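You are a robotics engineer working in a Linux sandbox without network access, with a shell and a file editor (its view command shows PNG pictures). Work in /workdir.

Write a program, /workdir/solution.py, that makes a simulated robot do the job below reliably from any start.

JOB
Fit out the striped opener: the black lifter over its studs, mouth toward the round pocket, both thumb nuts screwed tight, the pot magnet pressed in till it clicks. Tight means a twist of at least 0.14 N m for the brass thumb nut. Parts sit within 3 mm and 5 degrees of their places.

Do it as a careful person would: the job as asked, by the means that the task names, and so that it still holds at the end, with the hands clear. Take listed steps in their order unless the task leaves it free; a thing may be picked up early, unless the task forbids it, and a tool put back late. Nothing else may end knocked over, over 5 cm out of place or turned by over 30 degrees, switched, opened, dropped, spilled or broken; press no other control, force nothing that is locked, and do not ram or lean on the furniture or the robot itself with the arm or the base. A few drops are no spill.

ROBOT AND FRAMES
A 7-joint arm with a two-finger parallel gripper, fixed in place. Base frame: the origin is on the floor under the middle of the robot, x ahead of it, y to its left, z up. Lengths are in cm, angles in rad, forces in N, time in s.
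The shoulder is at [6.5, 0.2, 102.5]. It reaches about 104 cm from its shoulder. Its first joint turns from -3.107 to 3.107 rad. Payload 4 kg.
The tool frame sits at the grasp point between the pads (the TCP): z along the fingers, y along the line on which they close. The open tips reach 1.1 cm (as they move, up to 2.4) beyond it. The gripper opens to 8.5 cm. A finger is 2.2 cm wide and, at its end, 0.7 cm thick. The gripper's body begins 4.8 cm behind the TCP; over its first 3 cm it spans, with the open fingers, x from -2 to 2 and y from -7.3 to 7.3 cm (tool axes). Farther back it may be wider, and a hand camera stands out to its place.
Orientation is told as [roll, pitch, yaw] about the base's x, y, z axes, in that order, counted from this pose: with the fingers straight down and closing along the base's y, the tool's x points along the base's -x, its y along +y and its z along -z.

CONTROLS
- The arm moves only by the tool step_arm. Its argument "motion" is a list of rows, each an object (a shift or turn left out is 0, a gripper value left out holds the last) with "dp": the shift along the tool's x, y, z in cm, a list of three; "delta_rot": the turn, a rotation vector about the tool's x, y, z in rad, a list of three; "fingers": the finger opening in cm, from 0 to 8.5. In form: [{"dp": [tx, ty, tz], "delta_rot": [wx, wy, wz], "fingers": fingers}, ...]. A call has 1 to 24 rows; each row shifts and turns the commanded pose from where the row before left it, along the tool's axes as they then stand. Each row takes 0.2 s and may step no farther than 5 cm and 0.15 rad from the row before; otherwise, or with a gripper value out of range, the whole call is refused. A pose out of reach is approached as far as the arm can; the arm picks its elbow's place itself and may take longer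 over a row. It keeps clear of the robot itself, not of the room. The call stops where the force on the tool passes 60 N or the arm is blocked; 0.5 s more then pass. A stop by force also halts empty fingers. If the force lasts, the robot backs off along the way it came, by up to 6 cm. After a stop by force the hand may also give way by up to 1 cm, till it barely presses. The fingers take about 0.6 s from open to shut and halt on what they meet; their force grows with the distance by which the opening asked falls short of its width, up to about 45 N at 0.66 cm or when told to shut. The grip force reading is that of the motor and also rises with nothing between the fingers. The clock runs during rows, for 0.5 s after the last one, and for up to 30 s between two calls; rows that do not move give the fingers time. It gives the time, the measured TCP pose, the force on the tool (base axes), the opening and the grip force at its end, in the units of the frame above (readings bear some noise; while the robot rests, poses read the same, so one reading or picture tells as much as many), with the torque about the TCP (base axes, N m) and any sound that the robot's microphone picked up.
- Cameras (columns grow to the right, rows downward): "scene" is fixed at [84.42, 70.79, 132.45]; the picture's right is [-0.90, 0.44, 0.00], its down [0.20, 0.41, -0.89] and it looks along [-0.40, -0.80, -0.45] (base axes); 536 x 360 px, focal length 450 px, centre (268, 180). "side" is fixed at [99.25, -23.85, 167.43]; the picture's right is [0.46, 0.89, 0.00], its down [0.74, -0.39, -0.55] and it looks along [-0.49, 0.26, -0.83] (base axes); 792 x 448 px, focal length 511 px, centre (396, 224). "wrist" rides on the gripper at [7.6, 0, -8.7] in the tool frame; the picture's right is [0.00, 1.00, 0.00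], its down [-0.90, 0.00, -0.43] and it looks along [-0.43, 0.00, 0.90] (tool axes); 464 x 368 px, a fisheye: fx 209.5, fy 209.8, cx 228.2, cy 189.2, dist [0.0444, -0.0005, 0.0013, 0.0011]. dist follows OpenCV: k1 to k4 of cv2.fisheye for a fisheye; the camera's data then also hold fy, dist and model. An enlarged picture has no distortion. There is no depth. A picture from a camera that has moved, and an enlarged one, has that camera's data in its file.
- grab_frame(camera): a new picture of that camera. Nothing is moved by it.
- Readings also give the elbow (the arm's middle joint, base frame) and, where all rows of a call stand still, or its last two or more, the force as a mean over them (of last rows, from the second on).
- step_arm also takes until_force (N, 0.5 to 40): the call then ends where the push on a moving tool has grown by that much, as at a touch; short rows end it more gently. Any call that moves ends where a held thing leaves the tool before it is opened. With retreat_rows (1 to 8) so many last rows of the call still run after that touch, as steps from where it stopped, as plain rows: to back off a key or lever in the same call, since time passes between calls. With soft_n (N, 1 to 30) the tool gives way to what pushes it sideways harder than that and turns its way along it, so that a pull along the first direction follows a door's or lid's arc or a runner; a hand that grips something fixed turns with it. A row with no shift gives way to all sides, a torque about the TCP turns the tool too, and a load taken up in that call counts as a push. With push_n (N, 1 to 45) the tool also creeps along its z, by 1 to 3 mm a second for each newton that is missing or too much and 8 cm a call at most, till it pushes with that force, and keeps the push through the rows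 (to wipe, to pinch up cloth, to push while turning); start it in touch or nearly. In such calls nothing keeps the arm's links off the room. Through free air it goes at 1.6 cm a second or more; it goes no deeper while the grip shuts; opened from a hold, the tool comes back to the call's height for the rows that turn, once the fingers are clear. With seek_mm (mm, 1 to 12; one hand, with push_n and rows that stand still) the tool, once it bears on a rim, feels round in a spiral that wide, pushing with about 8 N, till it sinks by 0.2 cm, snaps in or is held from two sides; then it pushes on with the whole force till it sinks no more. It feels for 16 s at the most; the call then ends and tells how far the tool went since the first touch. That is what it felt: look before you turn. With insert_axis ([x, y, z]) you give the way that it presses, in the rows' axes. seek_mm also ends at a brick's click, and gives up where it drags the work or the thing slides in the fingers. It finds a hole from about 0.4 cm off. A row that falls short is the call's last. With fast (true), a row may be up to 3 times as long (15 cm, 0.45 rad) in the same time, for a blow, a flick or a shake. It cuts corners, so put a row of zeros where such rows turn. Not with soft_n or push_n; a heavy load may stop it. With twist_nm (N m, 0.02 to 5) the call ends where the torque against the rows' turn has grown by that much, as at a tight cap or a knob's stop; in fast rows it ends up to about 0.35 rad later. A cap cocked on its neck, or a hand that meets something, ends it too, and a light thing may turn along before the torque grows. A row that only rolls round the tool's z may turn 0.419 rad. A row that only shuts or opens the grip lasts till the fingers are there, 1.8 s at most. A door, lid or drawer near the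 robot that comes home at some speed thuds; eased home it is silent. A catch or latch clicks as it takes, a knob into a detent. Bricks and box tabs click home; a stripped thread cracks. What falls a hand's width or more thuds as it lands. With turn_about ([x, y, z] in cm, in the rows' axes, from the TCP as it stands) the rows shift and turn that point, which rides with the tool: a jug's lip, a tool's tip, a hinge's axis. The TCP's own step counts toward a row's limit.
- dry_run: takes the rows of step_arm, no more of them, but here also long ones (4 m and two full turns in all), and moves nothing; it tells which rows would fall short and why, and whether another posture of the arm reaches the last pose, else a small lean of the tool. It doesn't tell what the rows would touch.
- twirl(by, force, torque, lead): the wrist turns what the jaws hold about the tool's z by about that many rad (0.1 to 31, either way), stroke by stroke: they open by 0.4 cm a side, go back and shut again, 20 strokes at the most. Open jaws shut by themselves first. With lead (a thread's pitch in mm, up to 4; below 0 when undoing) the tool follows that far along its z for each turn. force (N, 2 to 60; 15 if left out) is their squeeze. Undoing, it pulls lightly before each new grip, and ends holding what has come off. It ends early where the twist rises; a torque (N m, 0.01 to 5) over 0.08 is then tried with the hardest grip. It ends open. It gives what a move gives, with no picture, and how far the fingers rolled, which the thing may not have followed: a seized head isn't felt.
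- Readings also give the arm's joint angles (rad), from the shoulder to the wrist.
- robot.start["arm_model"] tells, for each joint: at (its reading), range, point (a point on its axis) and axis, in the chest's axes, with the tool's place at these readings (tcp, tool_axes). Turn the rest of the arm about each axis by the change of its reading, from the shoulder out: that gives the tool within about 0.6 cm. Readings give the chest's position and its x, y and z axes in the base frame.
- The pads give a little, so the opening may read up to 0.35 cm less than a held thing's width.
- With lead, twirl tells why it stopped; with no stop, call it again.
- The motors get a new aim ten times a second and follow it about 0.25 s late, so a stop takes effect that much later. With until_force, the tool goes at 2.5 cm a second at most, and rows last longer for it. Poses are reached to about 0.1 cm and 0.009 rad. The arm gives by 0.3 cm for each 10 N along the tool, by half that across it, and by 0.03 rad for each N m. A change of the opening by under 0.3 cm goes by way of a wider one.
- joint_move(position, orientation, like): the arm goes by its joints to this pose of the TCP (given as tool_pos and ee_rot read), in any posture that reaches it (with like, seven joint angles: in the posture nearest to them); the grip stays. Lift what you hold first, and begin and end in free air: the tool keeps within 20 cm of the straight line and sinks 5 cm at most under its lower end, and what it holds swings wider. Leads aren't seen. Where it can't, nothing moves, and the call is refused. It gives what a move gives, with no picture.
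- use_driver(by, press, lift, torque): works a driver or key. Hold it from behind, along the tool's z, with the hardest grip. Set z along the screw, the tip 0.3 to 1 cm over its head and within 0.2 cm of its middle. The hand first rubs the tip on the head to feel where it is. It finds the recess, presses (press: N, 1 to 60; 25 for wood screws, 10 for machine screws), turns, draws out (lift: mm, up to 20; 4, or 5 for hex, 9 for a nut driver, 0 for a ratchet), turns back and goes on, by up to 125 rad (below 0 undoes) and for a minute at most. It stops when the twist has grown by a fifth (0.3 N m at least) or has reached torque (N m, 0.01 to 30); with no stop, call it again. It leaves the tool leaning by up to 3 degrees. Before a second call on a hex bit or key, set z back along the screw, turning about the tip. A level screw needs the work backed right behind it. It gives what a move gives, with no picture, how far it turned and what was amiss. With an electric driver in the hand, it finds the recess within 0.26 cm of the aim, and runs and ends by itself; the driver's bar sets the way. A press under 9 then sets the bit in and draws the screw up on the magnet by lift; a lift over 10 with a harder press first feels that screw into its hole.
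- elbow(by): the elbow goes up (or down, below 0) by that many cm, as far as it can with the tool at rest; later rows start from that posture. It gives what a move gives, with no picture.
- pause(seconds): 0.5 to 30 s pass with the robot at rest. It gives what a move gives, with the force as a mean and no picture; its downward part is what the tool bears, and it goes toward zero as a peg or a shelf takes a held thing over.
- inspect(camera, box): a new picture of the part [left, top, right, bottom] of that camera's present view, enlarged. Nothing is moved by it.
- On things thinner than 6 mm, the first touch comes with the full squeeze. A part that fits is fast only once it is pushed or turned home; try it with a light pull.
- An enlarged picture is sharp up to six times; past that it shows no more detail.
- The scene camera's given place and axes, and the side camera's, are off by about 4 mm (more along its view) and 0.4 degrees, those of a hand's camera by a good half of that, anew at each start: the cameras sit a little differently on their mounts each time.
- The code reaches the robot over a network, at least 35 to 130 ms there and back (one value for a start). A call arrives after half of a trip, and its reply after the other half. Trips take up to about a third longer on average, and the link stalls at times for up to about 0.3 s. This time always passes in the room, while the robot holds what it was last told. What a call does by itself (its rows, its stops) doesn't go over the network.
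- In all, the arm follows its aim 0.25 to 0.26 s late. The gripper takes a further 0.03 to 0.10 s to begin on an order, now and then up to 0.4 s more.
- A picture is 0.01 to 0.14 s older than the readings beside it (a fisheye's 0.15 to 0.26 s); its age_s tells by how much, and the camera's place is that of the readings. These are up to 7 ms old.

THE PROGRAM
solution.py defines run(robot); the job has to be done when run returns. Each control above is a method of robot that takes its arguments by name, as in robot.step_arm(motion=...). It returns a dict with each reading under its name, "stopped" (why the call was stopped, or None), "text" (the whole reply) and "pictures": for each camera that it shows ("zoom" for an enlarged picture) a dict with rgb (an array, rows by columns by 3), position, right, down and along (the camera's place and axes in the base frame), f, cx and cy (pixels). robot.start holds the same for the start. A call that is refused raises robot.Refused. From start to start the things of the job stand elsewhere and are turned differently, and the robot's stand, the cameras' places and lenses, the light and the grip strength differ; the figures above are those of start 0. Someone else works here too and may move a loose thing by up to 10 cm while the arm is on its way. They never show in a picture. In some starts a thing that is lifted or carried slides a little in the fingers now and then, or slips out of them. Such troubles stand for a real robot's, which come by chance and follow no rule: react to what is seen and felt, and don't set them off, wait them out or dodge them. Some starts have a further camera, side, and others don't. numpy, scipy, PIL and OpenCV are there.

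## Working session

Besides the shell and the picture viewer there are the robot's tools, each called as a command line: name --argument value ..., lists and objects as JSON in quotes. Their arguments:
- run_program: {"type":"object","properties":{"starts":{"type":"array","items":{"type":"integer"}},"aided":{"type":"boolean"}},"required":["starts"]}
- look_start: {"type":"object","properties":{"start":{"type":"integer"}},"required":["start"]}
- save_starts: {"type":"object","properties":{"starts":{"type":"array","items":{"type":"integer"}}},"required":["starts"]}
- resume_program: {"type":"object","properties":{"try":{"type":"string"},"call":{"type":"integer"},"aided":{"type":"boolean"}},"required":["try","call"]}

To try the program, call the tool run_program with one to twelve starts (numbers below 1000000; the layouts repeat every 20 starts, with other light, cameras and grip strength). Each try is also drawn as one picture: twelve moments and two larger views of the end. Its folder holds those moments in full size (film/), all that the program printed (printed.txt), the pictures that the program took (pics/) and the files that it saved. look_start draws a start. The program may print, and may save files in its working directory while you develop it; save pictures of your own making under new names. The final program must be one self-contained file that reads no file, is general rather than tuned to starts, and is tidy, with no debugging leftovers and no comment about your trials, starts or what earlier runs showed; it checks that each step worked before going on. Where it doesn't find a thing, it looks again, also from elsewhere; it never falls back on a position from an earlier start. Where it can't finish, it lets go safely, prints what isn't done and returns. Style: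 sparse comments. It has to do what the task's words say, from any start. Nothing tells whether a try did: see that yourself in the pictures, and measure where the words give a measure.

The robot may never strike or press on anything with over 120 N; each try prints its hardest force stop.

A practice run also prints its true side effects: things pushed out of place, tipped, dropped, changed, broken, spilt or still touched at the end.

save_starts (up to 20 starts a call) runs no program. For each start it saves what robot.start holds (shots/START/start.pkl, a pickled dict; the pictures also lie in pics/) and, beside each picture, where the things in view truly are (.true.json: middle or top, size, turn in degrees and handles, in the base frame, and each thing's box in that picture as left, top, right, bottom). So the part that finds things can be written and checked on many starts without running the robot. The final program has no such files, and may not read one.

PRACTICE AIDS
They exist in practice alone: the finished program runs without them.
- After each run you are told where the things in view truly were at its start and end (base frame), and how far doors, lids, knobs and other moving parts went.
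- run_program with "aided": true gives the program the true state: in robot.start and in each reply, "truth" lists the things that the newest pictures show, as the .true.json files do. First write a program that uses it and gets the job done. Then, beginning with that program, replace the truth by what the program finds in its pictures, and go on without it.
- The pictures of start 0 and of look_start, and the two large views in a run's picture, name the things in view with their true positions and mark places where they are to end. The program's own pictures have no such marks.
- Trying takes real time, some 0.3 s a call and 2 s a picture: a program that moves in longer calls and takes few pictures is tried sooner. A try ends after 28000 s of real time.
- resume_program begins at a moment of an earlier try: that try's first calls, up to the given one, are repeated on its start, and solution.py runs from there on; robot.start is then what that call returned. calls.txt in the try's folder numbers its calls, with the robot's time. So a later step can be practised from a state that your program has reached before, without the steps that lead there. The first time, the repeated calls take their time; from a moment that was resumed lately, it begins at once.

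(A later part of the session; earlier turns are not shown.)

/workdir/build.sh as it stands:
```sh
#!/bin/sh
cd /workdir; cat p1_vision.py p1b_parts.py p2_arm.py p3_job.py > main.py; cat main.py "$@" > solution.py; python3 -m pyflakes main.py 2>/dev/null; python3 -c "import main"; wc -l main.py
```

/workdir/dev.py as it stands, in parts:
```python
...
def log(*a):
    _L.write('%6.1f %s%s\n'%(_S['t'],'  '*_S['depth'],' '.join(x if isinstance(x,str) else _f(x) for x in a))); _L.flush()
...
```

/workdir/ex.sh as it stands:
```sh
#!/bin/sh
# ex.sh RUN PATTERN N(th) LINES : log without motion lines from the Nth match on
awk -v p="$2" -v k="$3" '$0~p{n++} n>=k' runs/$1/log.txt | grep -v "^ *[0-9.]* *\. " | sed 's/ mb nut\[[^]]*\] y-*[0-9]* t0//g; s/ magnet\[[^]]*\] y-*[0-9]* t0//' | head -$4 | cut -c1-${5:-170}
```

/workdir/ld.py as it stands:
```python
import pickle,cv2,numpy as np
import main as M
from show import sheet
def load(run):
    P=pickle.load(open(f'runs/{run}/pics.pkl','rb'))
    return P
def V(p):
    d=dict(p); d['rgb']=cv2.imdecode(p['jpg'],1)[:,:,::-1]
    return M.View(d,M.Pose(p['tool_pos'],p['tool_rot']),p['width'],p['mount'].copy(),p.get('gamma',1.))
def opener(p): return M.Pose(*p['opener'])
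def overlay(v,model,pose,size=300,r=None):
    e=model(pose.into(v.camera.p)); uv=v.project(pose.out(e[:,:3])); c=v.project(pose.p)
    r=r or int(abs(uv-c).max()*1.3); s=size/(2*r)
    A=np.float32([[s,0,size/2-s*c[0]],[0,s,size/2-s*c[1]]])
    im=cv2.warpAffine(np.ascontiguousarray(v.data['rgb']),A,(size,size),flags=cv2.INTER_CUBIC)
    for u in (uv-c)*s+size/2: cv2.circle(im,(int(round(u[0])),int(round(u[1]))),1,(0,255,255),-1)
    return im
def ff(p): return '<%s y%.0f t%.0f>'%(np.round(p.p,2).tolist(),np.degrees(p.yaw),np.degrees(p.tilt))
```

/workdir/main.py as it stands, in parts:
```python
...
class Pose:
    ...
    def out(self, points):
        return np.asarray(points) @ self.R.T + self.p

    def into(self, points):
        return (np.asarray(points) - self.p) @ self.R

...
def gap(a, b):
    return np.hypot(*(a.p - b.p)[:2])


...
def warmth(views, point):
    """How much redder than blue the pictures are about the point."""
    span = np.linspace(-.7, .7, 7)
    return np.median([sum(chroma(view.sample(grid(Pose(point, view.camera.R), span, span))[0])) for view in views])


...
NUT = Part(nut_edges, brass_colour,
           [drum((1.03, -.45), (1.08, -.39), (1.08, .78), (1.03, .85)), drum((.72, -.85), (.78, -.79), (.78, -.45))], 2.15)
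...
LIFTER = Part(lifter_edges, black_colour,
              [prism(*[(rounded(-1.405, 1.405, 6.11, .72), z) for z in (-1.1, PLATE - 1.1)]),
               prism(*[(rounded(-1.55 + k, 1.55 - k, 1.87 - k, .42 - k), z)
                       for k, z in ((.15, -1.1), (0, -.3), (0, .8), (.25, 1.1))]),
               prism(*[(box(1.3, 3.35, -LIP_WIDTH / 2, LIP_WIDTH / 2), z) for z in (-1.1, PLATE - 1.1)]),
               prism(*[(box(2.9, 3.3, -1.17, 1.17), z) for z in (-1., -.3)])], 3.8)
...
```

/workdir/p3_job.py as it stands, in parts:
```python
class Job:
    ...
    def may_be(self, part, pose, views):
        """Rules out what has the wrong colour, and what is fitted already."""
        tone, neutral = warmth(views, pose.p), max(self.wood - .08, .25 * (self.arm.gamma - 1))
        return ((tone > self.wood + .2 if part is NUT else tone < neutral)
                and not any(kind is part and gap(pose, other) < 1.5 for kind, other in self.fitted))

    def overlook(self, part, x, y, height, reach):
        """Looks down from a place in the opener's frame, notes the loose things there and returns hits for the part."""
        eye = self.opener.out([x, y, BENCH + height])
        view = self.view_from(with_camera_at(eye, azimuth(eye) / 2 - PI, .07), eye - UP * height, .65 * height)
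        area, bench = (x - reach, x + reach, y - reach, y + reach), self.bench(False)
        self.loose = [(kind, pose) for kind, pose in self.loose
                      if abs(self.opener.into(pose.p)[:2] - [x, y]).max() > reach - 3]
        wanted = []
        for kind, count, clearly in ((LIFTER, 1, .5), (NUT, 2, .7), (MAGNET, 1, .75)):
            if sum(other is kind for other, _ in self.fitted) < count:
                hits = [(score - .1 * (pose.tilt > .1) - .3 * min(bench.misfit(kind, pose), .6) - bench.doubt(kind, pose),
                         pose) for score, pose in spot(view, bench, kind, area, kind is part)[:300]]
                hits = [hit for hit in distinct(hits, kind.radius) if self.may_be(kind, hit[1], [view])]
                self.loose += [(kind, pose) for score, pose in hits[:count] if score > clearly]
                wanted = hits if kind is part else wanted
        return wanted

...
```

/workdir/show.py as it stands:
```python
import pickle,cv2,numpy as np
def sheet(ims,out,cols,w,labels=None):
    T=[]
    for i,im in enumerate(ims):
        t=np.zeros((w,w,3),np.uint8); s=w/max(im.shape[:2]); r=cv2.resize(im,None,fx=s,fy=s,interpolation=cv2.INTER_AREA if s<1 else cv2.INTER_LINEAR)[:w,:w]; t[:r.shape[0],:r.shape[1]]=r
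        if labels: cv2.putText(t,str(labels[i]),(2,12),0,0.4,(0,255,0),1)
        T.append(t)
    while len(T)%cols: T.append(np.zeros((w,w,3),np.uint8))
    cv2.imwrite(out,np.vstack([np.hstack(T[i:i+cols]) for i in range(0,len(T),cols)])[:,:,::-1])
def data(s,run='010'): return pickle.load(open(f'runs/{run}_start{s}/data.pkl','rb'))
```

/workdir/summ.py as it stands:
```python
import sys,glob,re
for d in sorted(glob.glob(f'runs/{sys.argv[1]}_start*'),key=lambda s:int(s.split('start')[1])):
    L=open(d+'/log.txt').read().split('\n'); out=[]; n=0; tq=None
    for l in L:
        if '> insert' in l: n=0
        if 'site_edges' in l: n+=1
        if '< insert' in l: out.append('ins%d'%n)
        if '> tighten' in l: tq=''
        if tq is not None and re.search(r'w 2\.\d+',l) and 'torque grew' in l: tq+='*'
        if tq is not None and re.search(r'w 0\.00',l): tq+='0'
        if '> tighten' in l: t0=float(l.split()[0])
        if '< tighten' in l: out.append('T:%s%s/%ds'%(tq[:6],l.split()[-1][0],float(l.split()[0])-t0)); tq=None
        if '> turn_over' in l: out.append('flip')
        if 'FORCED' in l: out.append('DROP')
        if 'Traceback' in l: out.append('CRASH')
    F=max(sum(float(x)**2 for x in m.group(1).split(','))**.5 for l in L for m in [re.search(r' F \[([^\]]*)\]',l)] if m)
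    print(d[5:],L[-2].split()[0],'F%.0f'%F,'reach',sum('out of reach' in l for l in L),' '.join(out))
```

run_program --starts '[40,54,56,61,66,67,256,249]' --aided true

```text
start 40: the program ran to its end; ended at 830 s after 266 calls; force stops 0; side effects: none; picture: runs/025_start40/film.png
truly, at the start (base frame, cm): black lifter middle [66.6, -23.4, 84.1], turned -117.0 degrees; brass thumb nut middle [62.5, 16.1, 83.8], turned 11.0 degrees; brass thumb nut middle [62.4, 27.3, 83.8], turned 14.0 degrees; pot magnet middle [72.7, 16.7, 83.6], turned 153.0 degrees
truly, at the end (base frame, cm): black lifter middle [57.7, -26.5, 85.5], turned 45.0 degrees; brass thumb nut middle [62.5, 16.1, 83.8], turned 11.0 degrees; brass thumb nut middle [62.4, 27.3, 83.8], turned 14.0 degrees; pot magnet middle [72.7, 16.7, 83.6], turned 153.0 degrees; striped opener middle [64.5, -1.5, 85.9], turned -90.0 degrees; bit height handwheel middle [52.5, 39.0, 74.9], turned to -0.0 degrees (shut 0.0, open 360.0)
truly, parts that move: sander switch slides from 0 (shut) to 14 (open) mm: 0 at the start, 0 to 0 on the way, 0 at the end; battery latch turns from 0 (shut) to 60 (open) degrees: 0 at the start, 0 to 0 on the way, 0 at the end; sander pad turns from 0 (shut) to 360 (open) degrees: -0 at the start, -0 to -0 on the way, -0 at the end; router switch turns from 0 (shut) to 30 (open) degrees: -0 at the start, -0 to -0 on the way, -0 at the end; home key slides from 0 (shut) to 3 (open) mm: -0 at the start, -0 to -0 on the way, -0 at the end; bit height handwheel turns from 0 (shut) to 360 (open) degrees: -0 at the start, -0 to -0 on the way, -0 at the end; infeed featherboard knob turns from 0 (shut) to 180 (open) degrees: 0 at the start, 0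 to 0 on the way, 0 at the end; infeed featherboard slides from 0 (shut) to 22 (open) mm: 0 at the start, 0 to 0 on the way, 0 at the end
Could not yet put the lifter over the studs: it was not found.
Could not yet put the lifter over the studs: it was not found.
Could not yet put the lifter over the studs: it was not found.
Not done: put the lifter over the studs; screw the first thumb nut tight; screw the second thumb nut tight; press the magnet in.

start 54: the program ran to its end; ended at 1088 s after 632 calls; force stops 0; side effects: none; picture: runs/025_start54/film.png
truly, at the start (base frame, cm): black lifter middle [58.6, -10.1, 84.1], turned 20.0 degrees; brass thumb nut middle [49.4, 6.5, 83.8], turned 52.0 degrees; brass thumb nut middle [64.8, 34.9, 83.8], turned 133.0 degrees; pot magnet middle [58.5, 34.9, 83.6], turned 88.0 degrees; striped opener middle [59.5, 13.5, 85.9], turned -90.0 degrees
truly, at the end (base frame, cm): black lifter middle [59.4, 9.0, 87.2], turned -90.0 degrees; brass thumb nut middle [54.6, 10.0, 87.9], turned -24.0 degrees; brass thumb nut middle [64.4, 10.0, 87.9], turned 11.0 degrees; pot magnet middle [59.5, 3.0, 85.9], turned 36.0 degrees; striped opener middle [59.5, 13.5, 85.8], turned -90.0 degrees; battery pack middle [87.5, 6.1, 93.5], turned -90.0 degrees; hand brush middle [83.2, -8.0, 86.9], turned -90.0 degrees; orbital sander middle [87.5, 10.7, 90.3], turned -90.0 degrees; sander switch middle [86.8, 18.7, 94.3], slid to 0.0 (shut 0.0, open 1.4); sander pad middle [87.5, 14.5, 83.7], turned to -0.0 degrees (shut 0.0, open 360.0); home key middle [92.2, -7.9, 87.1], slid to -0.0 (shut 0.0, open 0.3); straight bit middle [80.8, 29.3, 83.4], turned -6.0 degrees; router switch middle [92.0,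 30.0, 88.7], turned to -0.0 degrees (shut 0.0, open 30.0)
truly, parts that move: sander switch slides from 0 (shut) to 14 (open) mm: 0 at the start, 0 to 0 on the way, 0 at the end; sander pad turns from 0 (shut) to 360 (open) degrees: -0 at the start, -0 to -0 on the way, -0 at the end; router switch turns from 0 (shut) to 30 (open) degrees: -0 at the start, -0 to -0 on the way, -0 at the end; home key slides from 0 (shut) to 3 (open) mm: -0 at the start, -0 to -0 on the way, -0 at the end; jog left key slides from 0 (shut) to 3 (open) mm: -0 at the start, -0 to -0 on the way, -0 at the end; bit height handwheel turns from 0 (shut) to 360 (open) degrees: -0 at the start, -0 to -0 on the way, -0 at the end; infeed featherboard knob turns from 0 (shut) to 180 (open) degrees: 0 at the start, 0 to 0 on the way, 0 at the end; infeed featherboard slides from 0 (shut) to 22 (open) mm: 0 at the start, 0 to 0 on the way, 0 at the end
Could not yet put the lifter over the studs: it slipped out.
Could not yet put the lifter over the studs: it slipped out.
Could not yet screw the first thumb nut tight: it slipped out.
Could not yet screw the first thumb nut tight: it slipped out.
Could not yet screw the first thumb nut tight: it slipped out.
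Could not yet screw the first thumb nut tight: it is not on its stud.
Could not yet screw the first thumb nut tight: it slipped out.
Could not yet screw the second thumb nut tight: it slipped out.
Could not yet screw the second thumb nut tight: it slipped out.
Could not yet press the magnet in: it slipped out.
Could not yet press the magnet in: it slipped out.
The opener is fitted out.

start 56: the program ran to its end; ended at 764 s after 255 calls; force stops 0; side effects: none; picture: runs/025_start56/film.png
truly, at the start (base frame, cm): black lifter middle [57.6, -19.4, 84.1], turned -113.0 degrees; brass thumb nut middle [60.4, 30.2, 83.8], turned -151.0 degrees; brass thumb nut middle [56.2, 38.0, 83.8], turned -105.0 degrees; pot magnet middle [51.9, 22.1, 83.6], turned 75.0 degrees; bit height handwheel middle [37.5, 44.0, 74.9], turned to -0.0 degrees (shut 0.0, open 360.0); striped opener middle [49.5, 3.5, 85.9], turned -90.0 degrees
truly, at the end (base frame, cm): black lifter middle [50.5, -18.3, 85.5], turned 90.0 degrees; brass thumb nut middle [60.4, 30.2, 83.8], turned -151.0 degrees; brass thumb nut middle [56.2, 38.0, 83.8], turned -105.0 degrees; pot magnet middle [51.9, 22.1, 83.6], turned 75.0 degrees; hand brush middle [73.2, -18.0, 86.9], turned -90.0 degrees; battery latch middle [77.5, -7.7, 92.1], turned to 0.0 degrees (shut 0.0, open 60.0); bit change key middle [82.2, -23.1, 87.1], slid to -0.0 (shut 0.0, open 0.3); battery pack middle [77.5, -3.9, 93.5], turned -90.0 degrees; home key middle [82.2, -17.9, 87.1], slid to -0.0 (shut 0.0, open 0.3); striped opener middle [49.5, 3.5, 85.9], turned -90.0 degrees; orbital sander middle [77.5, 0.7, 90.3], turned -90.0 degrees; sander switch middle [76.8, 8.7, 94.3], slid to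 0.0 (shut 0.0, open 1.4); sander pad middle [77.5, 4.5, 83.7], turned to -0.0 degrees (shut 0.0, open 360.0); usb lead middle [92.9, -2.7, 95.9]; charger lead middle [93.4, -1.1, 97.2]; charger plug middle [92.3, -1.7, 112.8], turned -50.0 degrees
truly, parts that move: bit height handwheel turns from 0 (shut) to 360 (open) degrees: -0 at the start, -0 to -0 on the way, -0 at the end; sander switch slides from 0 (shut) to 14 (open) mm: 0 at the start, 0 to 0 on the way, 0 at the end; battery latch turns from 0 (shut) to 60 (open) degrees: 0 at the start, 0 to 0 on the way, 0 at the end; sander pad turns from 0 (shut) to 360 (open) degrees: -0 at the start, -0 to -0 on the way, -0 at the end; router switch turns from 0 (shut) to 30 (open) degrees: -0 at the start, -0 to -0 on the way, -0 at the end; home key slides from 0 (shut) to 3 (open) mm: -0 at the start, -0 to -0 on the way, -0 at the end; sander fan turns from 0 (shut) to 360 (open) degrees: 0 at the start, 0 to 0 on the way, 0 at the end; infeed featherboard knob turns from 0 (shut) to 180 (open) degrees: 0 at the start, 0 to 0 on the way, 0 at the end
Could not yet put the lifter over the studs: it was not found.
Could not yet put the lifter over the studs: it was not found.
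Could not yet put the lifter over the studs: it was not found.
Not done: put the lifter over the studs; screw the first thumb nut tight; screw the second thumb nut tight; press the magnet in.

start 61: the program ran to its end; ended at 760 s after 432 calls; force stops 0; side effects: none; picture: runs/025_start61/film.png
truly, at the start (base frame, cm): black lifter middle [47.4, -23.1, 84.1], turned 174.0 degrees; brass thumb nut middle [48.9, 26.5, 83.8], turned 176.0 degrees; brass thumb nut middle [37.6, 12.9, 83.8], turned 139.0 degrees; pot magnet middle [53.8, 26.7, 83.6], turned -112.0 degrees; striped opener middle [49.5, 3.5, 85.9], turned -90.0 degrees; battery pack middle [77.5, -3.9, 93.5], turned -90.0 degrees; battery latch middle [77.5, -7.7, 92.1], turned to 0.0 degrees (shut 0.0, open 60.0); hand brush middle [73.2, -18.0, 86.9], turned -90.0 degrees; sander switch middle [76.8, 8.7, 94.3], slid to 0.0 (shut 0.0, open 1.4); orbital sander middle [77.5, 0.7, 90.3], turned -90.0 degrees; sander pad middle [77.5, 4.5, 83.7], turned to -0.0 degrees (shut 0.0, open 360.0); home key middle [82.2, -17.9, 87.1], slid to -0.0 (shut 0.0, open 0.3)
truly, at the end (base frame, cm): black lifter middle [49.4, -0.8, 87.2], turned -90.0 degrees; brass thumb nut middle [54.4, 0.0, 87.9], turned 101.0 degrees; brass thumb nut middle [44.6, 0.0, 87.9], turned 139.0 degrees; pot magnet middle [49.5, -7.0, 85.9], turned -110.0 degrees; striped opener middle [49.5, 3.5, 85.8], turned -90.0 degrees; battery pack middle [77.5, -3.9, 93.5], turned -90.0 degrees; battery latch middle [77.5, -7.7, 92.1], turned to 0.0 degrees (shut 0.0, open 60.0); hand brush middle [73.2, -18.0, 86.9], turned -90.0 degrees; orbital sander middle [77.5, 0.7, 90.3], turned -90.0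 degrees; sander switch middle [76.8, 8.7, 94.3], slid to 0.0 (shut 0.0, open 1.4); sander pad middle [77.5, 4.5, 83.7], turned to -0.0 degrees (shut 0.0, open 360.0); home key middle [82.2, -17.9, 87.1], slid to -0.0 (shut 0.0, open 0.3); straight bit middle [70.8, 19.3, 83.4], turned -6.0 degrees; bit change key middle [82.2, -23.1, 87.1], slid to -0.0 (shut 0.0, open 0.3); jog forward key middle [86.0, -20.5, 87.1], slid to -0.0 (shut 0.0, open 0.3); jog down key middle [86.0, -23.9, 87.1], slid to -0.0 (shut 0.0, open 0.3)
truly, parts that move: battery latch turns from 0 (shut) to 60 (open) degrees: 0 at the start, 0 to 0 on the way, 0 at the end; sander switch slides from 0 (shut) to 14 (open) mm: 0 at the start, 0 to 0 on the way, 0 at the end; sander pad turns from 0 (shut) to 360 (open) degrees: -0 at the start, -0 to -0 on the way, -0 at the end; home key slides from 0 (shut) to 3 (open) mm: -0 at the start, -0 to -0 on the way, -0 at the end; router switch turns from 0 (shut) to 30 (open) degrees: -0 at the start, -0 to -0 on the way, -0 at the end; bit change key slides from 0 (shut) to 3 (open) mm: -0 at the start, -0 to -0 on the way, -0 at the end; jog forward key slides from 0 (shut) to 3 (open) mm: -0 at the start, -0 to -0 on the way, -0 at the end; jog down key slides from 0 (shut) to 3 (open) mm: -0 at the start, -0 to -0 on the way, -0 at the end
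Could not yet put the lifter over the studs: it slipped out.
Could not yet put the lifter over the studs: it slipped out.
Could not yet screw the first thumb nut tight: it slipped out.
Could not yet screw the first thumb nut tight: it slipped out.
Could not yet screw the first thumb nut tight: it slipped out.
Could not yet screw the second thumb nut tight: it slipped out.
Could not yet screw the second thumb nut tight: it slipped out.
Could not yet press the magnet in: it slipped out.
Could not yet press the magnet in: it slipped out.
The opener is fitted out.

start 66: the program ran to its end; ended at 1087 s after 608 calls; force stops 0; side effects: none; picture: runs/025_start66/film.png
truly, at the start (base frame, cm): black lifter middle [58.6, -12.5, 84.1], turned 75.0 degrees; brass thumb nut middle [61.2, 42.8, 83.8], turned -134.0 degrees; brass thumb nut middle [49.2, 8.5, 83.8], turned -111.0 degrees; pot magnet middle [58.0, 32.4, 83.6], turned 86.0 degrees; bit height handwheel middle [47.5, 49.0, 74.9], turned to -0.0 degrees (shut 0.0, open 360.0); striped opener middle [59.5, 8.5, 85.9], turned -90.0 degrees
truly, at the end (base frame, cm): black lifter middle [59.5, 4.0, 87.2], turned -90.0 degrees; brass thumb nut middle [64.4, 4.9, 87.9], turned 179.0 degrees; brass thumb nut middle [54.6, 5.0, 87.9], turned 11.0 degrees; pot magnet middle [59.4, -2.0, 85.9], turned 54.0 degrees; striped opener middle [59.5, 8.5, 85.8], turned -90.0 degrees; battery pack middle [87.5, 1.1, 93.5], turned -90.0 degrees; battery latch middle [87.5, -2.7, 92.1], turned to 0.0 degrees (shut 0.0, open 60.0); hand brush middle [83.2, -13.0, 86.9], turned -90.0 degrees; orbital sander middle [87.5, 5.7, 90.3], turned -90.0 degrees; sander switch middle [86.8,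 13.7, 94.3], slid to 0.0 (shut 0.0, open 1.4); sander pad middle [87.5, 9.5, 83.7], turned to -0.0 degrees (shut 0.0, open 360.0); home key middle [92.2, -12.9, 87.1], slid to -0.0 (shut 0.0, open 0.3); straight bit middle [80.8, 24.3, 83.4], turned -6.0 degrees; bit change key middle [92.2, -18.1, 87.1], slid to -0.0 (shut 0.0, open 0.3); jog forward key middle [96.0, -15.5, 87.1], slid to -0.0 (shut 0.0, open 0.3); jog down key middle [96.0, -18.9, 87.1], slid to -0.0 (shut 0.0, open 0.3)
truly, parts that move: bit height handwheel turns from 0 (shut) to 360 (open) degrees: -0 at the start, -0 to -0 on the way, -0 at the end; sander switch slides from 0 (shut) to 14 (open) mm: 0 at the start, 0 to 0 on the way, 0 at the end; battery latch turns from 0 (shut) to 60 (open) degrees: 0 at the start, 0 to 0 on the way, 0 at the end; sander pad turns from 0 (shut) to 360 (open) degrees: -0 at the start, -0 to -0 on the way, -0 at the end; router switch turns from 0 (shut) to 30 (open) degrees: -0 at the start, -0 to -0 on the way, -0 at the end; home key slides from 0 (shut) to 3 (open) mm: -0 at the start, -0 to -0 on the way, -0 at the end; bit change key slides from 0 (shut) to 3 (open) mm: -0 at the start, -0 to -0 on the way, -0 at the end; jog forward key slides from 0 (shut) to 3 (open) mm: -0 at the start, -0 to -0 on the way, -0 at the end
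Could not yet put the lifter over the studs: it slipped out.
Could not yet put the lifter over the studs: it slipped out.
Could not yet screw the first thumb nut tight: it slipped out.
Could not yet screw the first thumb nut tight: the grip missed.
Could not yet screw the first thumb nut tight: it slipped out.
Could not yet screw the second thumb nut tight: it slipped out.
Could not yet screw the second thumb nut tight: it slipped out.
Could not yet screw the second thumb nut tight: the grip missed.
Could not yet screw the second thumb nut tight: the grip missed.
Could not yet press the magnet in: it slipped out.
Could not yet press the magnet in: it slipped out.
The opener is fitted out.

start 67: the program ran to its end; ended at 748 s after 396 calls; force stops 0; side effects: thumb nut on the floor; picture: runs/025_start67/film.png
truly, at the start (base frame, cm): black lifter middle [58.5, -11.1, 84.1], turned 110.0 degrees; brass thumb nut middle [44.3, 13.5, 83.8], turned -43.0 degrees; brass thumb nut middle [45.5, 31.3, 83.8], turned -91.0 degrees; pot magnet middle [57.0, 38.6, 83.6], turned 21.0 degrees; striped opener middle [54.5, 13.5, 85.9], turned -90.0 degrees; hand brush middle [78.2, -8.0, 86.9], turned -90.0 degrees
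truly, at the end (base frame, cm): black lifter middle [54.4, 9.1, 87.2], turned -90.0 degrees; brass thumb nut middle [59.4, 10.0, 87.9], turned -79.0 degrees; brass thumb nut middle [-54.8, 48.6, 1.1], turned 168.0 degrees; pot magnet middle [57.0, 38.6, 83.6], turned 21.0 degrees; striped opener middle [54.5, 13.5, 85.8], turned -90.0 degrees; battery pack middle [82.5, 6.1, 93.5], turned -90.0 degrees; sander switch middle [81.8, 18.7, 94.3], slid to 0.0 (shut 0.0, open 1.4); orbital sander middle [82.5, 10.7, 90.3], turned -90.0 degrees; hand brush middle [78.2, -8.0, 86.9], turned -90.0 degrees; sander pad middle [82.5, 14.5, 83.7], turned to -0.0 degrees (shut 0.0, open 360.0); straight bit middle [75.8, 29.3, 83.4], turned -6.0 degrees; home key middle [87.2, -7.9, 87.1], slid to -0.0 (shut 0.0, open 0.3); router switch middle [87.0, 30.0, 88.7], turned to -0.0 degrees (shut 0.0, open 30.0); bit change key middle [87.2, -13.1, 87.1], slid to -0.0 (shut 0.0, open 0.3); jog forward key middle [91.0, -10.5, 87.1], slid to -0.0 (shut 0.0, open 0.3); usb lead middle [97.9, 7.3, 95.9]
truly, parts that move: sander switch slides from 0 (shut) to 14 (open) mm: 0 at the start, 0 to 0 on the way, 0 at the end; battery latch turns from 0 (shut) to 60 (open) degrees: 0 at the start, 0 to 0 on the way, 0 at the end; sander pad turns from 0 (shut) to 360 (open) degrees: -0 at the start, -0 to -0 on the way, -0 at the end; router switch turns from 0 (shut) to 30 (open) degrees: -0 at the start, -0 to -0 on the way, -0 at the end; home key slides from 0 (shut) to 3 (open) mm: -0 at the start, -0 to -0 on the way, -0 at the end; bit change key slides from 0 (shut) to 3 (open) mm: -0 at the start, -0 to -0 on the way, -0 at the end; jog forward key slides from 0 (shut) to 3 (open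) mm: -0 at the start, -0 to -0 on the way, -0 at the end; bit height handwheel turns from 0 (shut) to 360 (open) degrees: -0 at the start, -0 to -0 on the way, -0 at the end
Could not yet put the lifter over the studs: it slipped out.
Could not yet put the lifter over the studs: it slipped out.
Could not yet screw the first thumb nut tight: it slipped out.
Could not yet screw the first thumb nut tight: it slipped out.
Could not yet screw the second thumb nut tight: it slipped out.
Could not yet screw the second thumb nut tight: it slipped out.
Could not yet screw the second thumb nut tight: it was not found.
Could not yet screw the second thumb nut tight: it was not found.
Could not yet screw the second thumb nut tight: it was not found.
Not done: screw the second thumb nut tight; press the magnet in.

start 256: the program ran to its end; ended at 785 s after 435 calls; force stops 0; side effects: none; picture: runs/025_start256/film.png
truly, at the start (base frame, cm): black lifter middle [57.6, -19.4, 84.1], turned -113.0 degrees; brass thumb nut middle [60.4, 30.2, 83.8], turned -151.0 degrees; brass thumb nut middle [56.2, 37.9, 83.8], turned -105.0 degrees; pot magnet middle [52.0, 22.1, 83.6], turned 75.0 degrees; striped opener middle [49.5, 3.5, 85.9], turned -90.0 degrees; sander switch middle [76.8, 8.7, 94.3], slid to 0.0 (shut 0.0, open 1.4); battery pack middle [77.5, -3.9, 93.5], turned -90.0 degrees; battery latch middle [77.5, -7.7, 92.1], turned to 0.0 degrees (shut 0.0, open 60.0); orbital sander middle [77.5, 0.7, 90.3], turned -90.0 degrees; straight bit middle [70.8, 19.3, 83.4], turned -6.0 degrees; sander pad middle [77.5, 4.5, 83.7], turned to -0.0 degrees (shut 0.0, open 360.0); hand brush middle [73.2, -18.0, 86.9], turned -90.0 degrees
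truly, at the end (base frame, cm): black lifter middle [49.5, -0.9, 87.2], turned -90.0 degrees; brass thumb nut middle [44.6, 0.0, 87.9], turned -166.0 degrees; brass thumb nut middle [54.4, 0.0, 87.9], turned -100.0 degrees; pot magnet middle [49.5, -7.0, 85.9], turned 27.0 degrees; striped opener middle [49.5, 3.5, 85.8], turned -90.0 degrees; battery pack middle [77.5, -3.9, 93.5], turned -90.0 degrees; battery latch middle [77.5, -7.7, 92.1], turned to 0.0 degrees (shut 0.0, open 60.0); hand brush middle [73.2, -18.0, 86.9], turned -90.0 degrees; orbital sander middle [77.5, 0.7, 90.3], turned -90.0 degrees; sander switch middle [76.8, 8.7, 94.3], slid to 0.0 (shut 0.0, open 1.4); sander pad middle [77.5, 4.5, 83.7], turned to -0.0 degrees (shut 0.0, open 360.0); home key middle [82.2, -17.9, 87.1], slid to -0.0 (shut 0.0, open 0.3); straight bit middle [70.8, 19.3, 83.4], turned -6.0 degrees; bit change key middle [82.2, -23.1, 87.1], slid to -0.0 (shut 0.0, open 0.3); router switch middle [82.0, 20.0, 88.7], turned to -0.0 degrees (shut 0.0, open 30.0); usb lead middle [92.9, -2.7, 95.9]
truly, parts that move: sander switch slides from 0 (shut) to 14 (open) mm: 0 at the start, 0 to 0 on the way, 0 at the end; battery latch turns from 0 (shut) to 60 (open) degrees: 0 at the start, 0 to 0 on the way, 0 at the end; sander pad turns from 0 (shut) to 360 (open) degrees: -0 at the start, -0 to -0 on the way, -0 at the end; router switch turns from 0 (shut) to 30 (open) degrees: -0 at the start, -0 to -0 on the way, -0 at the end; home key slides from 0 (shut) to 3 (open) mm: -0 at the start, -0 to -0 on the way, -0 at the end; bit change key slides from 0 (shut) to 3 (open) mm: -0 at the start, -0 to -0 on the way, -0 at the end; bit height handwheel turns from 0 (shut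) to 360 (open) degrees: -0 at the start, -0 to -0 on the way, -0 at the end; jog left key slides from 0 (shut) to 3 (open) mm: -0 at the start, -0 to -0 on the way, -0 at the end
Could not yet put the lifter over the studs: it slipped out.
Could not yet put the lifter over the studs: it slipped out.
Could not yet screw the first thumb nut tight: it slipped out.
Could not yet screw the first thumb nut tight: it slipped out.
Could not yet screw the second thumb nut tight: it slipped out.
Could not yet screw the second thumb nut tight: it slipped out.
Could not yet press the magnet in: it slipped out.
Could not yet press the magnet in: it slipped out.
The opener is fitted out.

start 249: the program ran to its end; ended at 841 s after 407 calls; force stops 0; side effects: none; picture: runs/025_start249/film.png
truly, at the start (base frame, cm): black lifter middle [63.9, -16.9, 84.1], turned -84.0 degrees; brass thumb nut middle [47.7, 38.4, 83.8], turned -161.0 degrees; brass thumb nut middle [52.4, -9.7, 83.8], turned -17.0 degrees; pot magnet middle [43.6, 18.1, 83.6], turned -79.0 degrees; striped opener middle [54.5, 8.5, 85.9], turned -90.0 degrees
truly, at the end (base frame, cm): black lifter middle [54.5, 4.1, 87.2], turned -90.0 degrees; brass thumb nut middle [59.4, 5.0, 87.9], turned 116.0 degrees; brass thumb nut middle [20.4, 7.3, 5.4], turned 76.0 degrees; pot magnet middle [43.6, 18.1, 83.6], turned -79.0 degrees; striped opener middle [54.5, 8.5, 85.8], turned -90.0 degrees; battery pack middle [82.5, 1.1, 93.5], turned -90.0 degrees; orbital sander middle [82.5, 5.7, 90.3], turned -90.0 degrees; battery latch middle [82.5, -2.7, 92.1], turned to 0.0 degrees (shut 0.0, open 60.0); straight bit middle [75.8, 24.3, 83.4], turned -6.0 degrees; sander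 pad middle [82.5, 9.5, 83.7], turned to -0.0 degrees (shut 0.0, open 360.0); hand brush middle [78.2, -13.0, 86.9], turned -90.0 degrees; home key middle [87.2, -12.9, 87.1], slid to -0.0 (shut 0.0, open 0.3); bit change key middle [87.2, -18.1, 87.1], slid to -0.0 (shut 0.0, open 0.3); usb lead middle [97.9, 2.3, 95.9]; charger lead middle [98.4, 3.9, 97.2]
truly, parts that move: battery latch turns from 0 (shut) to 60 (open) degrees: 0 at the start, 0 to 0 on the way, 0 at the end; sander switch slides from 0 (shut) to 14 (open) mm: 0 at the start, 0 to 0 on the way, 0 at the end; sander pad turns from 0 (shut) to 360 (open) degrees: -0 at the start, -0 to -0 on the way, -0 at the end; router switch turns from 0 (shut) to 30 (open) degrees: -0 at the start, -0 to -0 on the way, -0 at the end; home key slides from 0 (shut) to 3 (open) mm: -0 at the start, -0 to -0 on the way, -0 at the end; bit change key slides from 0 (shut) to 3 (open) mm: -0 at the start, -0 to -0 on the way, -0 at the end; jog down key slides from 0 (shut) to 3 (open) mm: -0 at the start, -0 to -0 on the way, -0 at the end; bit height handwheel turns from 0 (shut) to 360 (open) degrees: -0 at the start, -0 to -0 on the way, -0 at the end
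Could not yet put the lifter over the studs: it slipped out.
Could not yet put the lifter over the studs: it slipped out.
Could not yet put the lifter over the studs: it slipped out.
Could not yet screw the first thumb nut tight: it slipped out.
Could not yet screw the first thumb nut tight: it slipped out.
Could not yet screw the second thumb nut tight: it slipped out.
Could not yet screw the second thumb nut tight: it slipped out.
Could not yet screw the second thumb nut tight: it was not found.
Could not yet screw the second thumb nut tight: it was not found.
Could not yet screw the second thumb nut tight: it was not found.
Not done: screw the second thumb nut tight; press the magnet in.
```

```bash
cd /workdir; ./ex.sh 025_start40 "> fit_lifter" 1 44 190 | sed 's/ mb nut.*//'; echo; ./ex.sh 025_start56 "> fit_lifter" 1 60 150 | grep -n "pick\|set_down\|measure\|best_fit\|overlook" | head -30
```

```text
 122.1 > fit_lifter  [57.64, -26.5, 84.64]
 122.1   > locate  lifter [57.64, -26.5, 84.64]
 123.7       pic V15 lifter[57.7, -26.5, 85.5] y45 t90
 123.7     < overlook [[0.691, <[57.83, -26.7, 84.63] y100.3 t90.0>], [0.279, <[50.83, -24.72, 84.63] y100.3 t90.0>], [0.264, <[50.8, -16.72, 84.63] y100.3 t90.0>]]
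 123.7     > measure  lifter <[57.83, -26.7, 84.63] y100.3 t90.0>
 123.7       pic V16 lifter[57.7, -26.5, 85.5] y45 t90
 130.0       pic V17 lifter[57.7, -26.5, 85.5] y45 t90
 130.0       < best_fit [<[57.75, -26.49, 84.79] y113.8 t89.9>, 0.737]
 134.7       pic V18 lifter[57.7, -26.5, 85.5] y45 t90
 140.2       pic V19 lifter[57.7, -26.5, 85.5] y45 t90
 140.2       < best_fit [<[57.73, -26.48, 84.64] y59.0 t89.8>, 0.764]
 140.2     < measure None
 154.1       pic V20 lifter[57.7, -26.5, 85.5] y45 t90
 154.1     < overlook [[0.692, <[57.83, -26.7, 84.63] y100.3 t90.0>], [0.276, <[50.61, -20.52, 84.63] y100.3 t90.0>]]
 158.3       pic V21 lifter[57.7, -26.5, 85.5] y45 t90
 158.3     < overlook [[0.759, <[57.83, -26.26, 84.63] y100.3 t90.0>], [0.404, <[70.17, -9.02, 87.28] y-169.8 t0.0>], [0.293, <[78.84, -28.59, 84.18] y-179.8 t0.0>], [0.240, <[76.07, -35.8, 
 164.3       pic V22 lifter[57.7, -26.5, 85.5] y45 t90
 164.3     < overlook [[0.268, <[78.56, -4.59, 84.18] y175.2 t0.0>], [0.261, <[50.92, 5.31, 84.63] y100.3 t90.0>], [0.258, <[78.59, -14.39, 84.18] y-174.8 t0.0>], [0.252, <[78.52, 4.81, 84.1
 171.1       pic V23 lifter[57.7, -26.5, 85.5] y45 t90
 171.1     < overlook [[0.318, <[78.08, 15.81, 84.18] y-179.8 t0.0>], [0.283, <[50.85, 24.91, 84.63] y100.3 t90.0>], [0.259, <[78.45, 25.01, 84.18] y-174.8 t0.0>], [0.244, <[50.68, 16.71, 84
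 177.5       pic V24 lifter[57.7, -26.5, 85.5] y45 t90
 177.5     < overlook [[0.259, <[78.59, -14.79, 84.18] y-174.8 t0.0>], [0.258, <[78.16, -4.99, 84.18] y-179.8 t0.0>]]
 183.7       pic V25 lifter[57.7, -26.5, 85.5] y45 t90
 183.7     < overlook [[0.252, <[78.72, 5.21, 84.18] y0.2 t0.0>], [0.064, <[78.04, 27.21, 84.63] y100.3 t90.0>]]
 189.8       pic V26 lifter[57.7, -26.5, 85.5] y45 t90
 189.8     < overlook [[0.309, <[79.04, -28.79, 84.18] y-179.8 t0.0>], [0.156, <[75.66, -35.2, 84.63] y100.3 t90.0>]]
 196.4       pic V27 lifter[57.7, -26.5, 85.5] y45 t90
 196.4     < overlook []
 202.5       pic V28 lifter[57.7, -26.5, 85.5] y45 t90
 202.5     < overlook [[0.691, <[57.83, -26.7, 84.63] y100.3 t90.0>]]
 202.5     > measure  lifter <[57.83, -26.7, 84.63] y100.3 t90.0>
 202.5       pic V29 lifter[57.7, -26.5, 85.5] y45 t90
 208.8       pic V30 lifter[57.7, -26.5, 85.5] y45 t90
 208.8       < best_fit [<[57.77, -26.49, 84.71] y20.4 t89.7>, 0.714]
 213.3       pic V31 lifter[57.7, -26.5, 85.5] y45 t90
 219.6       pic V32 lifter[57.7, -26.5, 85.5] y45 t90
 219.6       < best_fit [<[57.74, -26.48, 84.63] y61.1 t89.8>, 0.763]
 219.6     < measure None
 236.9       pic V33 lifter[57.7, -26.5, 85.5] y45 t90
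 236.9     < overlook [[0.684, <[57.83, -26.7, 84.63] y100.3 t90.0>]]
 243.0       pic V34 lifter[57.7, -26.5, 85.5] y45 t90
 243.0     < overlook [[0.126, <[77.63, -26.39, 84.63] y100.3 t90.0>], [0.089, <[78.57, -8.39, 84.63] y100.3 t90.0>], [0.042, <[77.14, -0.19, 84.63] y100.3 t90.0>]]
 251.9       pic V35 lifter[57.7, -26.5, 85.5] y45 t90
 251.9     < overlook [[0.266, <[78.88, 15.01, 84.18] y175.2 t0.0>], [0.260, <[78.95, -3.99, 84.18] y175.2 t0.0>], [0.038, <[77.71, 8.21, 84.63] y100.3 t90.0>]]

4: 153.8     < overlook [[0.509, <[63.38, -23.19, 84.12] y-5.1 t0.0>], [0.483, <[57.79, -14.78, 84.12] y-90.1 t0.0>], [0.339, <[63.57, -29.59, 84.12] y4
6: 158.3     < overlook [[0.537, <[58.19, -15.38, 84.12] y-90.1 t180.0>], [0.490, <[63.38, -19.99, 84.12] y-0.1 t0.0>], [0.168, <[63.59, -12.19, 84.12] 
7: 158.3     > measure  lifter <[63.38, -23.19, 84.12] y-5.1 t0.0>
10: 164.6       < best_fit [<[63.68, -22.58, 83.72] y-164.3 t89.2>, 0.454]
13: 174.8       < best_fit [<[63.77, -22.34, 83.52] y-0.2 t125.0>, 0.445]
14: 174.8     < measure None
16: 188.6     < overlook [[0.506, <[57.79, -14.78, 84.12] y-90.1 t0.0>], [0.496, <[63.38, -23.19, 84.12] y4.9 t0.0>], [0.285, <[63.57, -29.59, 84.12] y4.
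18: 192.4     < overlook [[0.523, <[63.78, -23.19, 84.12] y-0.1 t0.0>], [0.431, <[57.79, -14.98, 84.12] y-90.1 t0.0>], [0.321, <[63.79, -7.99, 84.12] y17
19: 192.4     > measure  lifter <[57.79, -14.78, 84.12] y-90.1 t0.0>
22: 198.6       < best_fit [<[57.93, -15.12, 84.06] y-92.1 t179.7>, 0.448]
25: 209.6       < best_fit [<[57.95, -15.11, 84.11] y-92.1 t179.5>, 0.570]
26: 209.6     < measure <[57.95, -15.11, 84.11] y-92.1 t179.5>
29: 209.6     > pick  lifter <[57.95, -15.11, 84.11] y-92.1 t179.5> <[57.8, -18.98, 86.39] y-92.0 t150.0> 3.160 4.460
34: 229.9     < pick None
35: 229.9     > set_down  [[-0.5, 0.0, -0.87], [0.0, 1.0, 0.0], [0.87, 0.0, -0.5]]
36: 240.3     < set_down [50.51, -18.34, 84.52]
40: 249.8     < overlook [[0.607, <[50.91, -18.34, 84.57] y-91.2 t90.0>]]
41: 249.8     > measure  lifter <[50.91, -18.34, 84.57] y-91.2 t90.0>
44: 257.2       < best_fit [<[50.47, -18.28, 84.54] y-125.4 t90.2>, 0.745]
47: 268.0       < best_fit [<[50.47, -18.28, 84.62] y-131.7 t90.1>, 0.744]
48: 268.0     < measure None
50: 287.4     < overlook []
52: 293.9     < overlook [[0.576, <[50.46, -18.54, 84.57] y-91.2 t90.0>], [0.289, <[63.86, -23.76, 84.12] y179.9 t0.0>], [0.241, <[35.47, -12.13, 84.57] 
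54: 301.9     < overlook [[0.276, <[63.48, 0.44, 84.12] y174.9 t0.0>], [0.221, <[35.49, 3.07, 84.57] y-91.2 t90.0>], [0.013, <[62.68, -5.95, 84.57] y-91.
56: 310.8     < overlook [[0.308, <[63.11, 30.05, 84.12] y179.9 t0.0>], [0.305, <[63.11, 20.85, 84.12] y-0.1 t0.0>], [0.263, <[35.51, 21.47, 84.57] y-91.
58: 318.5     < overlook [[0.275, <[63.51, 29.84, 84.12] y179.9 t0.0>], [0.161, <[51.71, 22.26, 84.57] y-91.2 t90.0>], [0.133, <[62.7, 18.25, 84.57] y-91
60: 323.9     < overlook [[0.026, <[64.12, 31.04, 84.57] y-91.2 t90.0>]]
```

```bash
cd /workdir; for r in 67 249; do n=$(grep -n "FORCED" runs/025_start$r/log.txt | tail -1 | cut -d: -f1); sed -n "$((n-8)),$((n+12))p" runs/025_start$r/log.txt | sed 's/ F \[.* w / w /; s/lifter\[[^]]*\] y-*[0-9]* t[0-9]*//; s/magnet\[.*//' | cut -c1-170; echo; done
```

```text
 561.4     . [46.52, 19.05, 87.33] [-0.003, -0.002, -2.096] w 3.460 j [-0.47, 1.74, 0.9, 0.32] 
 562.4     . [46.46, 18.93, 87.21] [-0.002, -0.002, -2.098] w 3.460 j [-0.47, 1.75, 0.89, 0.32] 
 563.2     . [46.6, 18.97, 87.11] [-0.004, -0.002, -2.098] w 3.460 j [-0.46, 1.75, 0.89, 0.32] 
 564.2     . [46.59, 18.98, 87.11] [0.005, -0.002, -2.098] w 2.200 j [-0.46, 1.75, 0.88, 0.31] 
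 564.2     pic V92  mb nut[59.4, 10.0, 87.9] y-79 t0 mb nut[46.5, 18.9, 85.1] y-147 t0 
 564.2     < fit [V92] nut_edges [<[46.56, 18.89, 85.08] y1.9 t0.0>, m0.85/77]
 564.2   < pick None
 564.2   > insert  <[3.55, -4.91, 1.85] y0.0 t0.0> 0.450
 564.2     FORCED DROP thumb nut 6
 566.5     . [47.19, 14.39, 90.83] [0.002, -0.004, -2.52] w 3.150 j [-0.37, 1.74, 0.96, 0.09] 
 567.5     . [47.02, 14.39, 93.8] [0.002, -0.002, -2.519] w 3.150 j [-0.38, 1.7, 1.04, 0.11] heard: thud
 568.5     . [47.01, 14.35, 93.8] [0.002, -0.004, -2.52] w 0.000 j [-0.38, 1.7, 1.04, 0.11] heard: thud, thud, thud
 569.9 . [47.15, 14.37, 98.38] [0.002, -0.002, -2.519] w 0.000 j [-0.42, 1.61, 1.18, 0.12] 
 571.1 . [47.14, 14.43, 98.25] [0.0, -0.003, -2.846] w 8.510 j [-0.35, 1.61, 1.17, -0.17] 
 572.0 . [46.99, 14.41, 98.26] [0.0, -0.004, -2.843] w 8.510 j [-0.31, 1.62, 1.17, -0.15] 
 572.0 > fit_nut  [47.01, 14.35, 93.8] [3.55, -4.91, 0.0]
 572.0   > locate  thumb nut [47.01, 14.35, 93.8]
 573.4       . [40.05, 13.4, 99.52] [0.004, 0.075, -2.999] w 8.510 j [-0.3, 1.87, 1.05, -0.32] 
 573.4       pic V93  mb nut[59.4, 10.0, 87.9] y-79 t0 mb nut[-54.8, 48.6, 1.1] y168 t90 
 573.4     < overlook []
 577.2       . [49.44, -9.92, 106.05] [0.001, 0.073, 3.049] w 8.510 j [-0.05, 1.49, 1.31, 0.13] 

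 647.6     . [52.35, -9.82, 88.39] [-0.005, 0.0, 1.571] w 3.440 j [0.18, 1.67, 0.92, -1.25] 
 649.1     . [52.35, -9.84, 86.18] [-0.004, 0.0, 1.571] w 3.440 j [0.17, 1.69, 0.87, -1.25] 
 650.0     . [52.34, -9.83, 86.09] [-0.004, 0.0, 1.571] w 3.440 j [0.17, 1.7, 0.87, -1.25] 
 651.0     . [52.35, -9.83, 86.11] [-0.004, 0.0, 1.571] w 2.110 j [0.17, 1.7, 0.87, -1.25] 
 651.0     pic V101  mb nut[59.4, 5.0, 87.9] y116 t0 mb nut[52.4, -9.7, 83.9] y-13 t1 
 651.0     < fit [V101] nut_edges [<[52.37, -9.77, 84.05] y-175.5 t0.0>, m0.91/70]
 651.0   < pick None
 651.0   > insert  <[3.55, -4.91, 1.85] y0.0 t0.0> 0.450
 651.0     FORCED DROP thumb nut 17
 655.5     . [47.76, 4.79, 92.33] [0.0, 0.002, -3.047] w 3.170 j [-0.26, 1.78, 0.96, -0.14] heard: thud
 656.5     . [47.76, 4.86, 95.45] [0.0, 0.003, -3.047] w 3.170 j [-0.26, 1.73, 1.05, -0.12] 
 657.6     . [47.77, 4.87, 95.42] [0.0, 0.003, -3.047] w 0.030 j [-0.26, 1.73, 1.05, -0.12] 
 658.8 . [47.83, 4.84, 98.46] [-0.002, 0.003, -3.047] w 0.030 j [-0.26, 1.66, 1.14, -0.11] 
 659.6 . [47.79, 4.86, 98.47] [-0.002, 0.003, -3.04] w 8.520 j [-0.26, 1.66, 1.15, -0.1] 
 660.5 . [47.8, 4.85, 98.47] [-0.002, 0.002, -3.04] w 8.520 j [-0.35, 1.66, 1.15, -0.14] 
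 660.5 > fit_nut  [47.77, 4.87, 95.42] [3.55, -4.91, 0.0]
 660.5   > locate  thumb nut [47.77, 4.87, 95.42]
 661.8       . [40.85, 4.68, 99.94] [0.004, 0.072, -3.089] w 8.520 j [-0.35, 1.9, 1.06, -0.15] 
 661.8       pic V102  mb nut[59.4, 5.0, 87.9] y116 t0 mb nut[20.4, 7.3, 5.4] y76 t180 
 661.8     < overlook []
 665.6       . [49.45, -14.6, 105.89] [-0.004, 0.068, 3.013] w 8.520 j [-0.15, 1.44, 1.32, 0.17] 
```

```bash
cd /workdir; cat > t34.py <<'E'
from ld import *
import glob,re
for run,i in (('025_start40',16),('025_start56',33),('024_start72',16),('018_start40',28)):
    P=load(run)
    if run=='025_start56':
        i=int(re.findall(r'> measure  lifter <\[50.91.*\n(?:.*\n)?? *[\d.]+ +pic V(\d+)',open(f'runs/{run}/log.txt').read())[0])
    vs=[V(P[i+k]) for k in range(4)]; t=[x for x in P[i]['truth'] if x['name']=='black lifter'][0]; p=np.array(t['centre'])-[0,0,.9]
    print(run,'wood',M.warmth([V(P[k]) for k in range(1,7)],opener(P[8]).out(M.POCKET)).round(2),[M.warmth([v],p).round(2) for v in vs])
rows=[]
for d in sorted(glob.glob('runs/018_*')+glob.glob('runs/024_*')+glob.glob('runs/025_*')):
    L=open(d+'/log.txt').read().split('\n'); P=load(d[5:])
    if len(P)<9 or P[8]['opener'] is None: continue
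    op=opener(P[8])
    for k,l in enumerate(L):
        if 'FORCED DROP' in l and 'lifter' not in l:
            j=k+1
            if 'w 2.' in L[j]: j+=1
            p=np.array(eval(re.search(r'\. (\[.*?\])',L[j])[1])); nxt=[x for x in L[k:k+40] if 'pic V' in x][0]
            zs=[eval(m)[2] for m in re.findall(r'(?:nut|magnet)(\[.*?\])',nxt)]
            rows.append((op.into(p).round(1).tolist(),'nut' in l,min(zs+[90])<70,d[5:]))
print(len(rows)); print([r for r in rows if r[2]])
R=np.array([r[0] for r in rows]); F=np.array([r[2] for r in rows])
for lo,hi in ((-20,-8),(-8,-6),(-6,-4),(-4,0),(0,4),(4,20)):
    k=(R[:,1]>=lo)&(R[:,1]<hi); print(lo,hi,k.sum(),F[k].sum())
E
python3 t34.py
```

```text
025_start40 wood 0.21 [np.float32(0.17), np.float32(0.14), np.float32(0.18), np.float32(0.2)]
025_start56 wood 0.26 [np.float32(0.25), np.float32(0.11), np.float32(0.23), np.float32(0.26)]
024_start72 wood 0.35 [np.float32(0.11), np.float32(0.15), np.float32(0.09), np.float32(0.28)]
018_start40 wood 0.21 [np.float32(0.0), np.float32(0.12), np.float32(0.07), np.float32(0.2)]
94
[([3.7, -6.7, 6.1], True, True, '025_start249'), ([-0.8, -7.3, 4.7], True, True, '025_start67')]
-20 -8 7 0
-8 -6 17 2
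-6 -4 5 0
-4 0 39 0
0 4 19 0
4 20 7 0
```

```bash
cd /workdir; python3 - <<'E'
s=open('p3_job.py').read()
old=s[s.index("        tone, neutral = warmth(views"):s.index("    def overlook(")]
new='''        if any(kind is part and gap(pose, other) < 1.5 for kind, other in self.fitted):
            return False
        if part is NUT:
            return warmth(views, pose.p) > self.wood + .2
        return part is LIFTER or warmth(views, pose.p) < max(self.wood - .08, .25 * (self.arm.gamma - 1))

'''
s=s.replace(old,new); open('p3_job.py','w').write(s)
E
./build.sh dev.py; ./ex.sh 025_start66 "> fit_nut" 1 400 175 | grep "pick\|set_down\|fit_nut\|FORCED\|< measure" | head -40; python3 summ.py 025
```

```text
1186 main.py
 236.3 > fit_nut  None [3.55, 4.91, 0.0]
 256.2     < measure <[61.15, 42.68, 83.91] y-178.4 t0.0>
 256.2   > pick  thumb nut <[61.15, 42.68, 83.91] y-178.4 t0.0> <[61.15, 42.68, 85.95] y30.0 t180.0> 2.150 3.450
 266.6   < pick None
 266.6     FORCED DROP thumb nut 16
 276.3 > fit_nut  [61.56, 22.37, 92.94] [3.55, 4.91, 0.0]
 294.1     < measure <[61.62, 29.18, 83.93] y179.8 t177.3>
 294.1     > pick  thumb nut <[61.62, 29.18, 83.93] y179.8 t177.3> <[62.56, 28.11, 85.9] y-50.6 t150.0> 2.150 3.450
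 322.2 > fit_nut  [61.62, 29.18, 83.93] [3.55, 4.91, 0.0]
 336.2     < measure <[60.45, 29.92, 83.92] y-179.0 t178.4>
 336.2     > pick  thumb nut <[60.45, 29.92, 83.92] y-179.0 t178.4> <[59.64, 30.11, 85.44] y-7.2 t120.0> 2.150 3.450
 355.6     < pick None
 355.6     > set_down  [[-0.87, 0.0, 0.5], [0.0, 1.0, 0.0], [-0.5, 0.0, -0.87]]
 369.8     < set_down [52.57, -13.37, 84.86]
 391.6     < measure <[52.63, -13.55, 84.18] y163.6 t90.7>
 391.6     > pick  thumb nut <[52.63, -13.55, 84.18] y163.6 t90.7> <[52.32, -14.81, 85.93] y-103.5 t150.0> 2.150 3.450
 402.1     < pick None
 402.1     > set_down  [[-0.5, 0.0, -0.87], [0.0, 1.0, 0.0], [0.87, 0.0, -0.5]]
 415.3     < set_down [52.43, -13.45, 83.89]
 426.2     < measure <[52.36, -13.41, 83.93] y-176.7 t0.0>
 426.2   > pick  thumb nut <[52.36, -13.41, 83.93] y-176.7 t0.0> <[52.36, -13.41, 85.97] y-10.0 t180.0> 2.150 3.450
 437.0   < pick None
 437.0     FORCED DROP thumb nut 9
 445.8 > fit_nut  [57.15, -4.73, 92.88] [3.55, 4.91, 0.0]
 453.6     < measure <[55.55, -7.82, 85.08] y-0.1 t0.0>
 453.6   > pick  thumb nut <[55.55, -7.82, 85.08] y-0.1 t0.0> <[55.55, -7.82, 87.12] y50.0 t180.0> 2.150 3.450
 464.9   < pick None
 486.1 < fit_nut None
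 486.1 > fit_nut  None [3.55, -4.91, 0.0]
 505.6     < measure <[49.06, 8.42, 83.97] y-0.5 t0.0>
 505.6   > pick  thumb nut <[49.06, 8.42, 83.97] y-0.5 t0.0> <[48.76, 8.42, 86.01] y-0.0 t180.0> 2.150 3.450
 516.8   < pick None
 516.8     FORCED DROP thumb nut 8
 524.8 > fit_nut  [52.24, 4.93, 95.26] [3.55, -4.91, 0.0]
 539.2     < measure <[51.92, 5.42, 86.4] y-176.3 t13.3>
 539.2   > pick  thumb nut <[51.92, 5.42, 86.4] y-176.3 t13.3> <[51.22, 5.48, 88.64] y30.9 t162.7> 2.150 3.450
 559.0   < pick None
 559.0     FORCED DROP thumb nut 4
 566.6 > fit_nut  [51.57, 5.46, 94.46] [3.55, -4.91, 0.0]
 580.1     < measure <[48.86, 5.88, 83.94] y-81.4 t178.2>
025_start40 830.4 F2 reach 0 
025_start54 1087.5 F18 reach 0 flip DROP ins1 DROP DROP ins1 flip flip flip ins1 flip DROP flip flip DROP ins1 DROP DROP ins1
025_start56 764.4 F2 reach 0 flip
025_start61 759.6 F2 reach 0 flip flip DROP ins1 DROP DROP ins1 DROP DROP ins1 DROP flip DROP ins1
025_start66 1087.2 F5 reach 0 DROP DROP ins1 DROP flip flip flip DROP ins1 DROP DROP flip flip flip flip flip ins1 DROP flip flip DROP ins2
025_start67 748.2 F3 reach 0 flip flip DROP ins1 DROP DROP flip ins1 DROP DROP
025_start249 841.0 F4 reach 0 flip flip DROP DROP ins1 DROP DROP flip ins1 DROP DROP
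025_start256 785.4 F5 reach 0 flip DROP ins1 DROP DROP flip ins1 DROP DROP ins1 DROP flip flip DROP ins1
```

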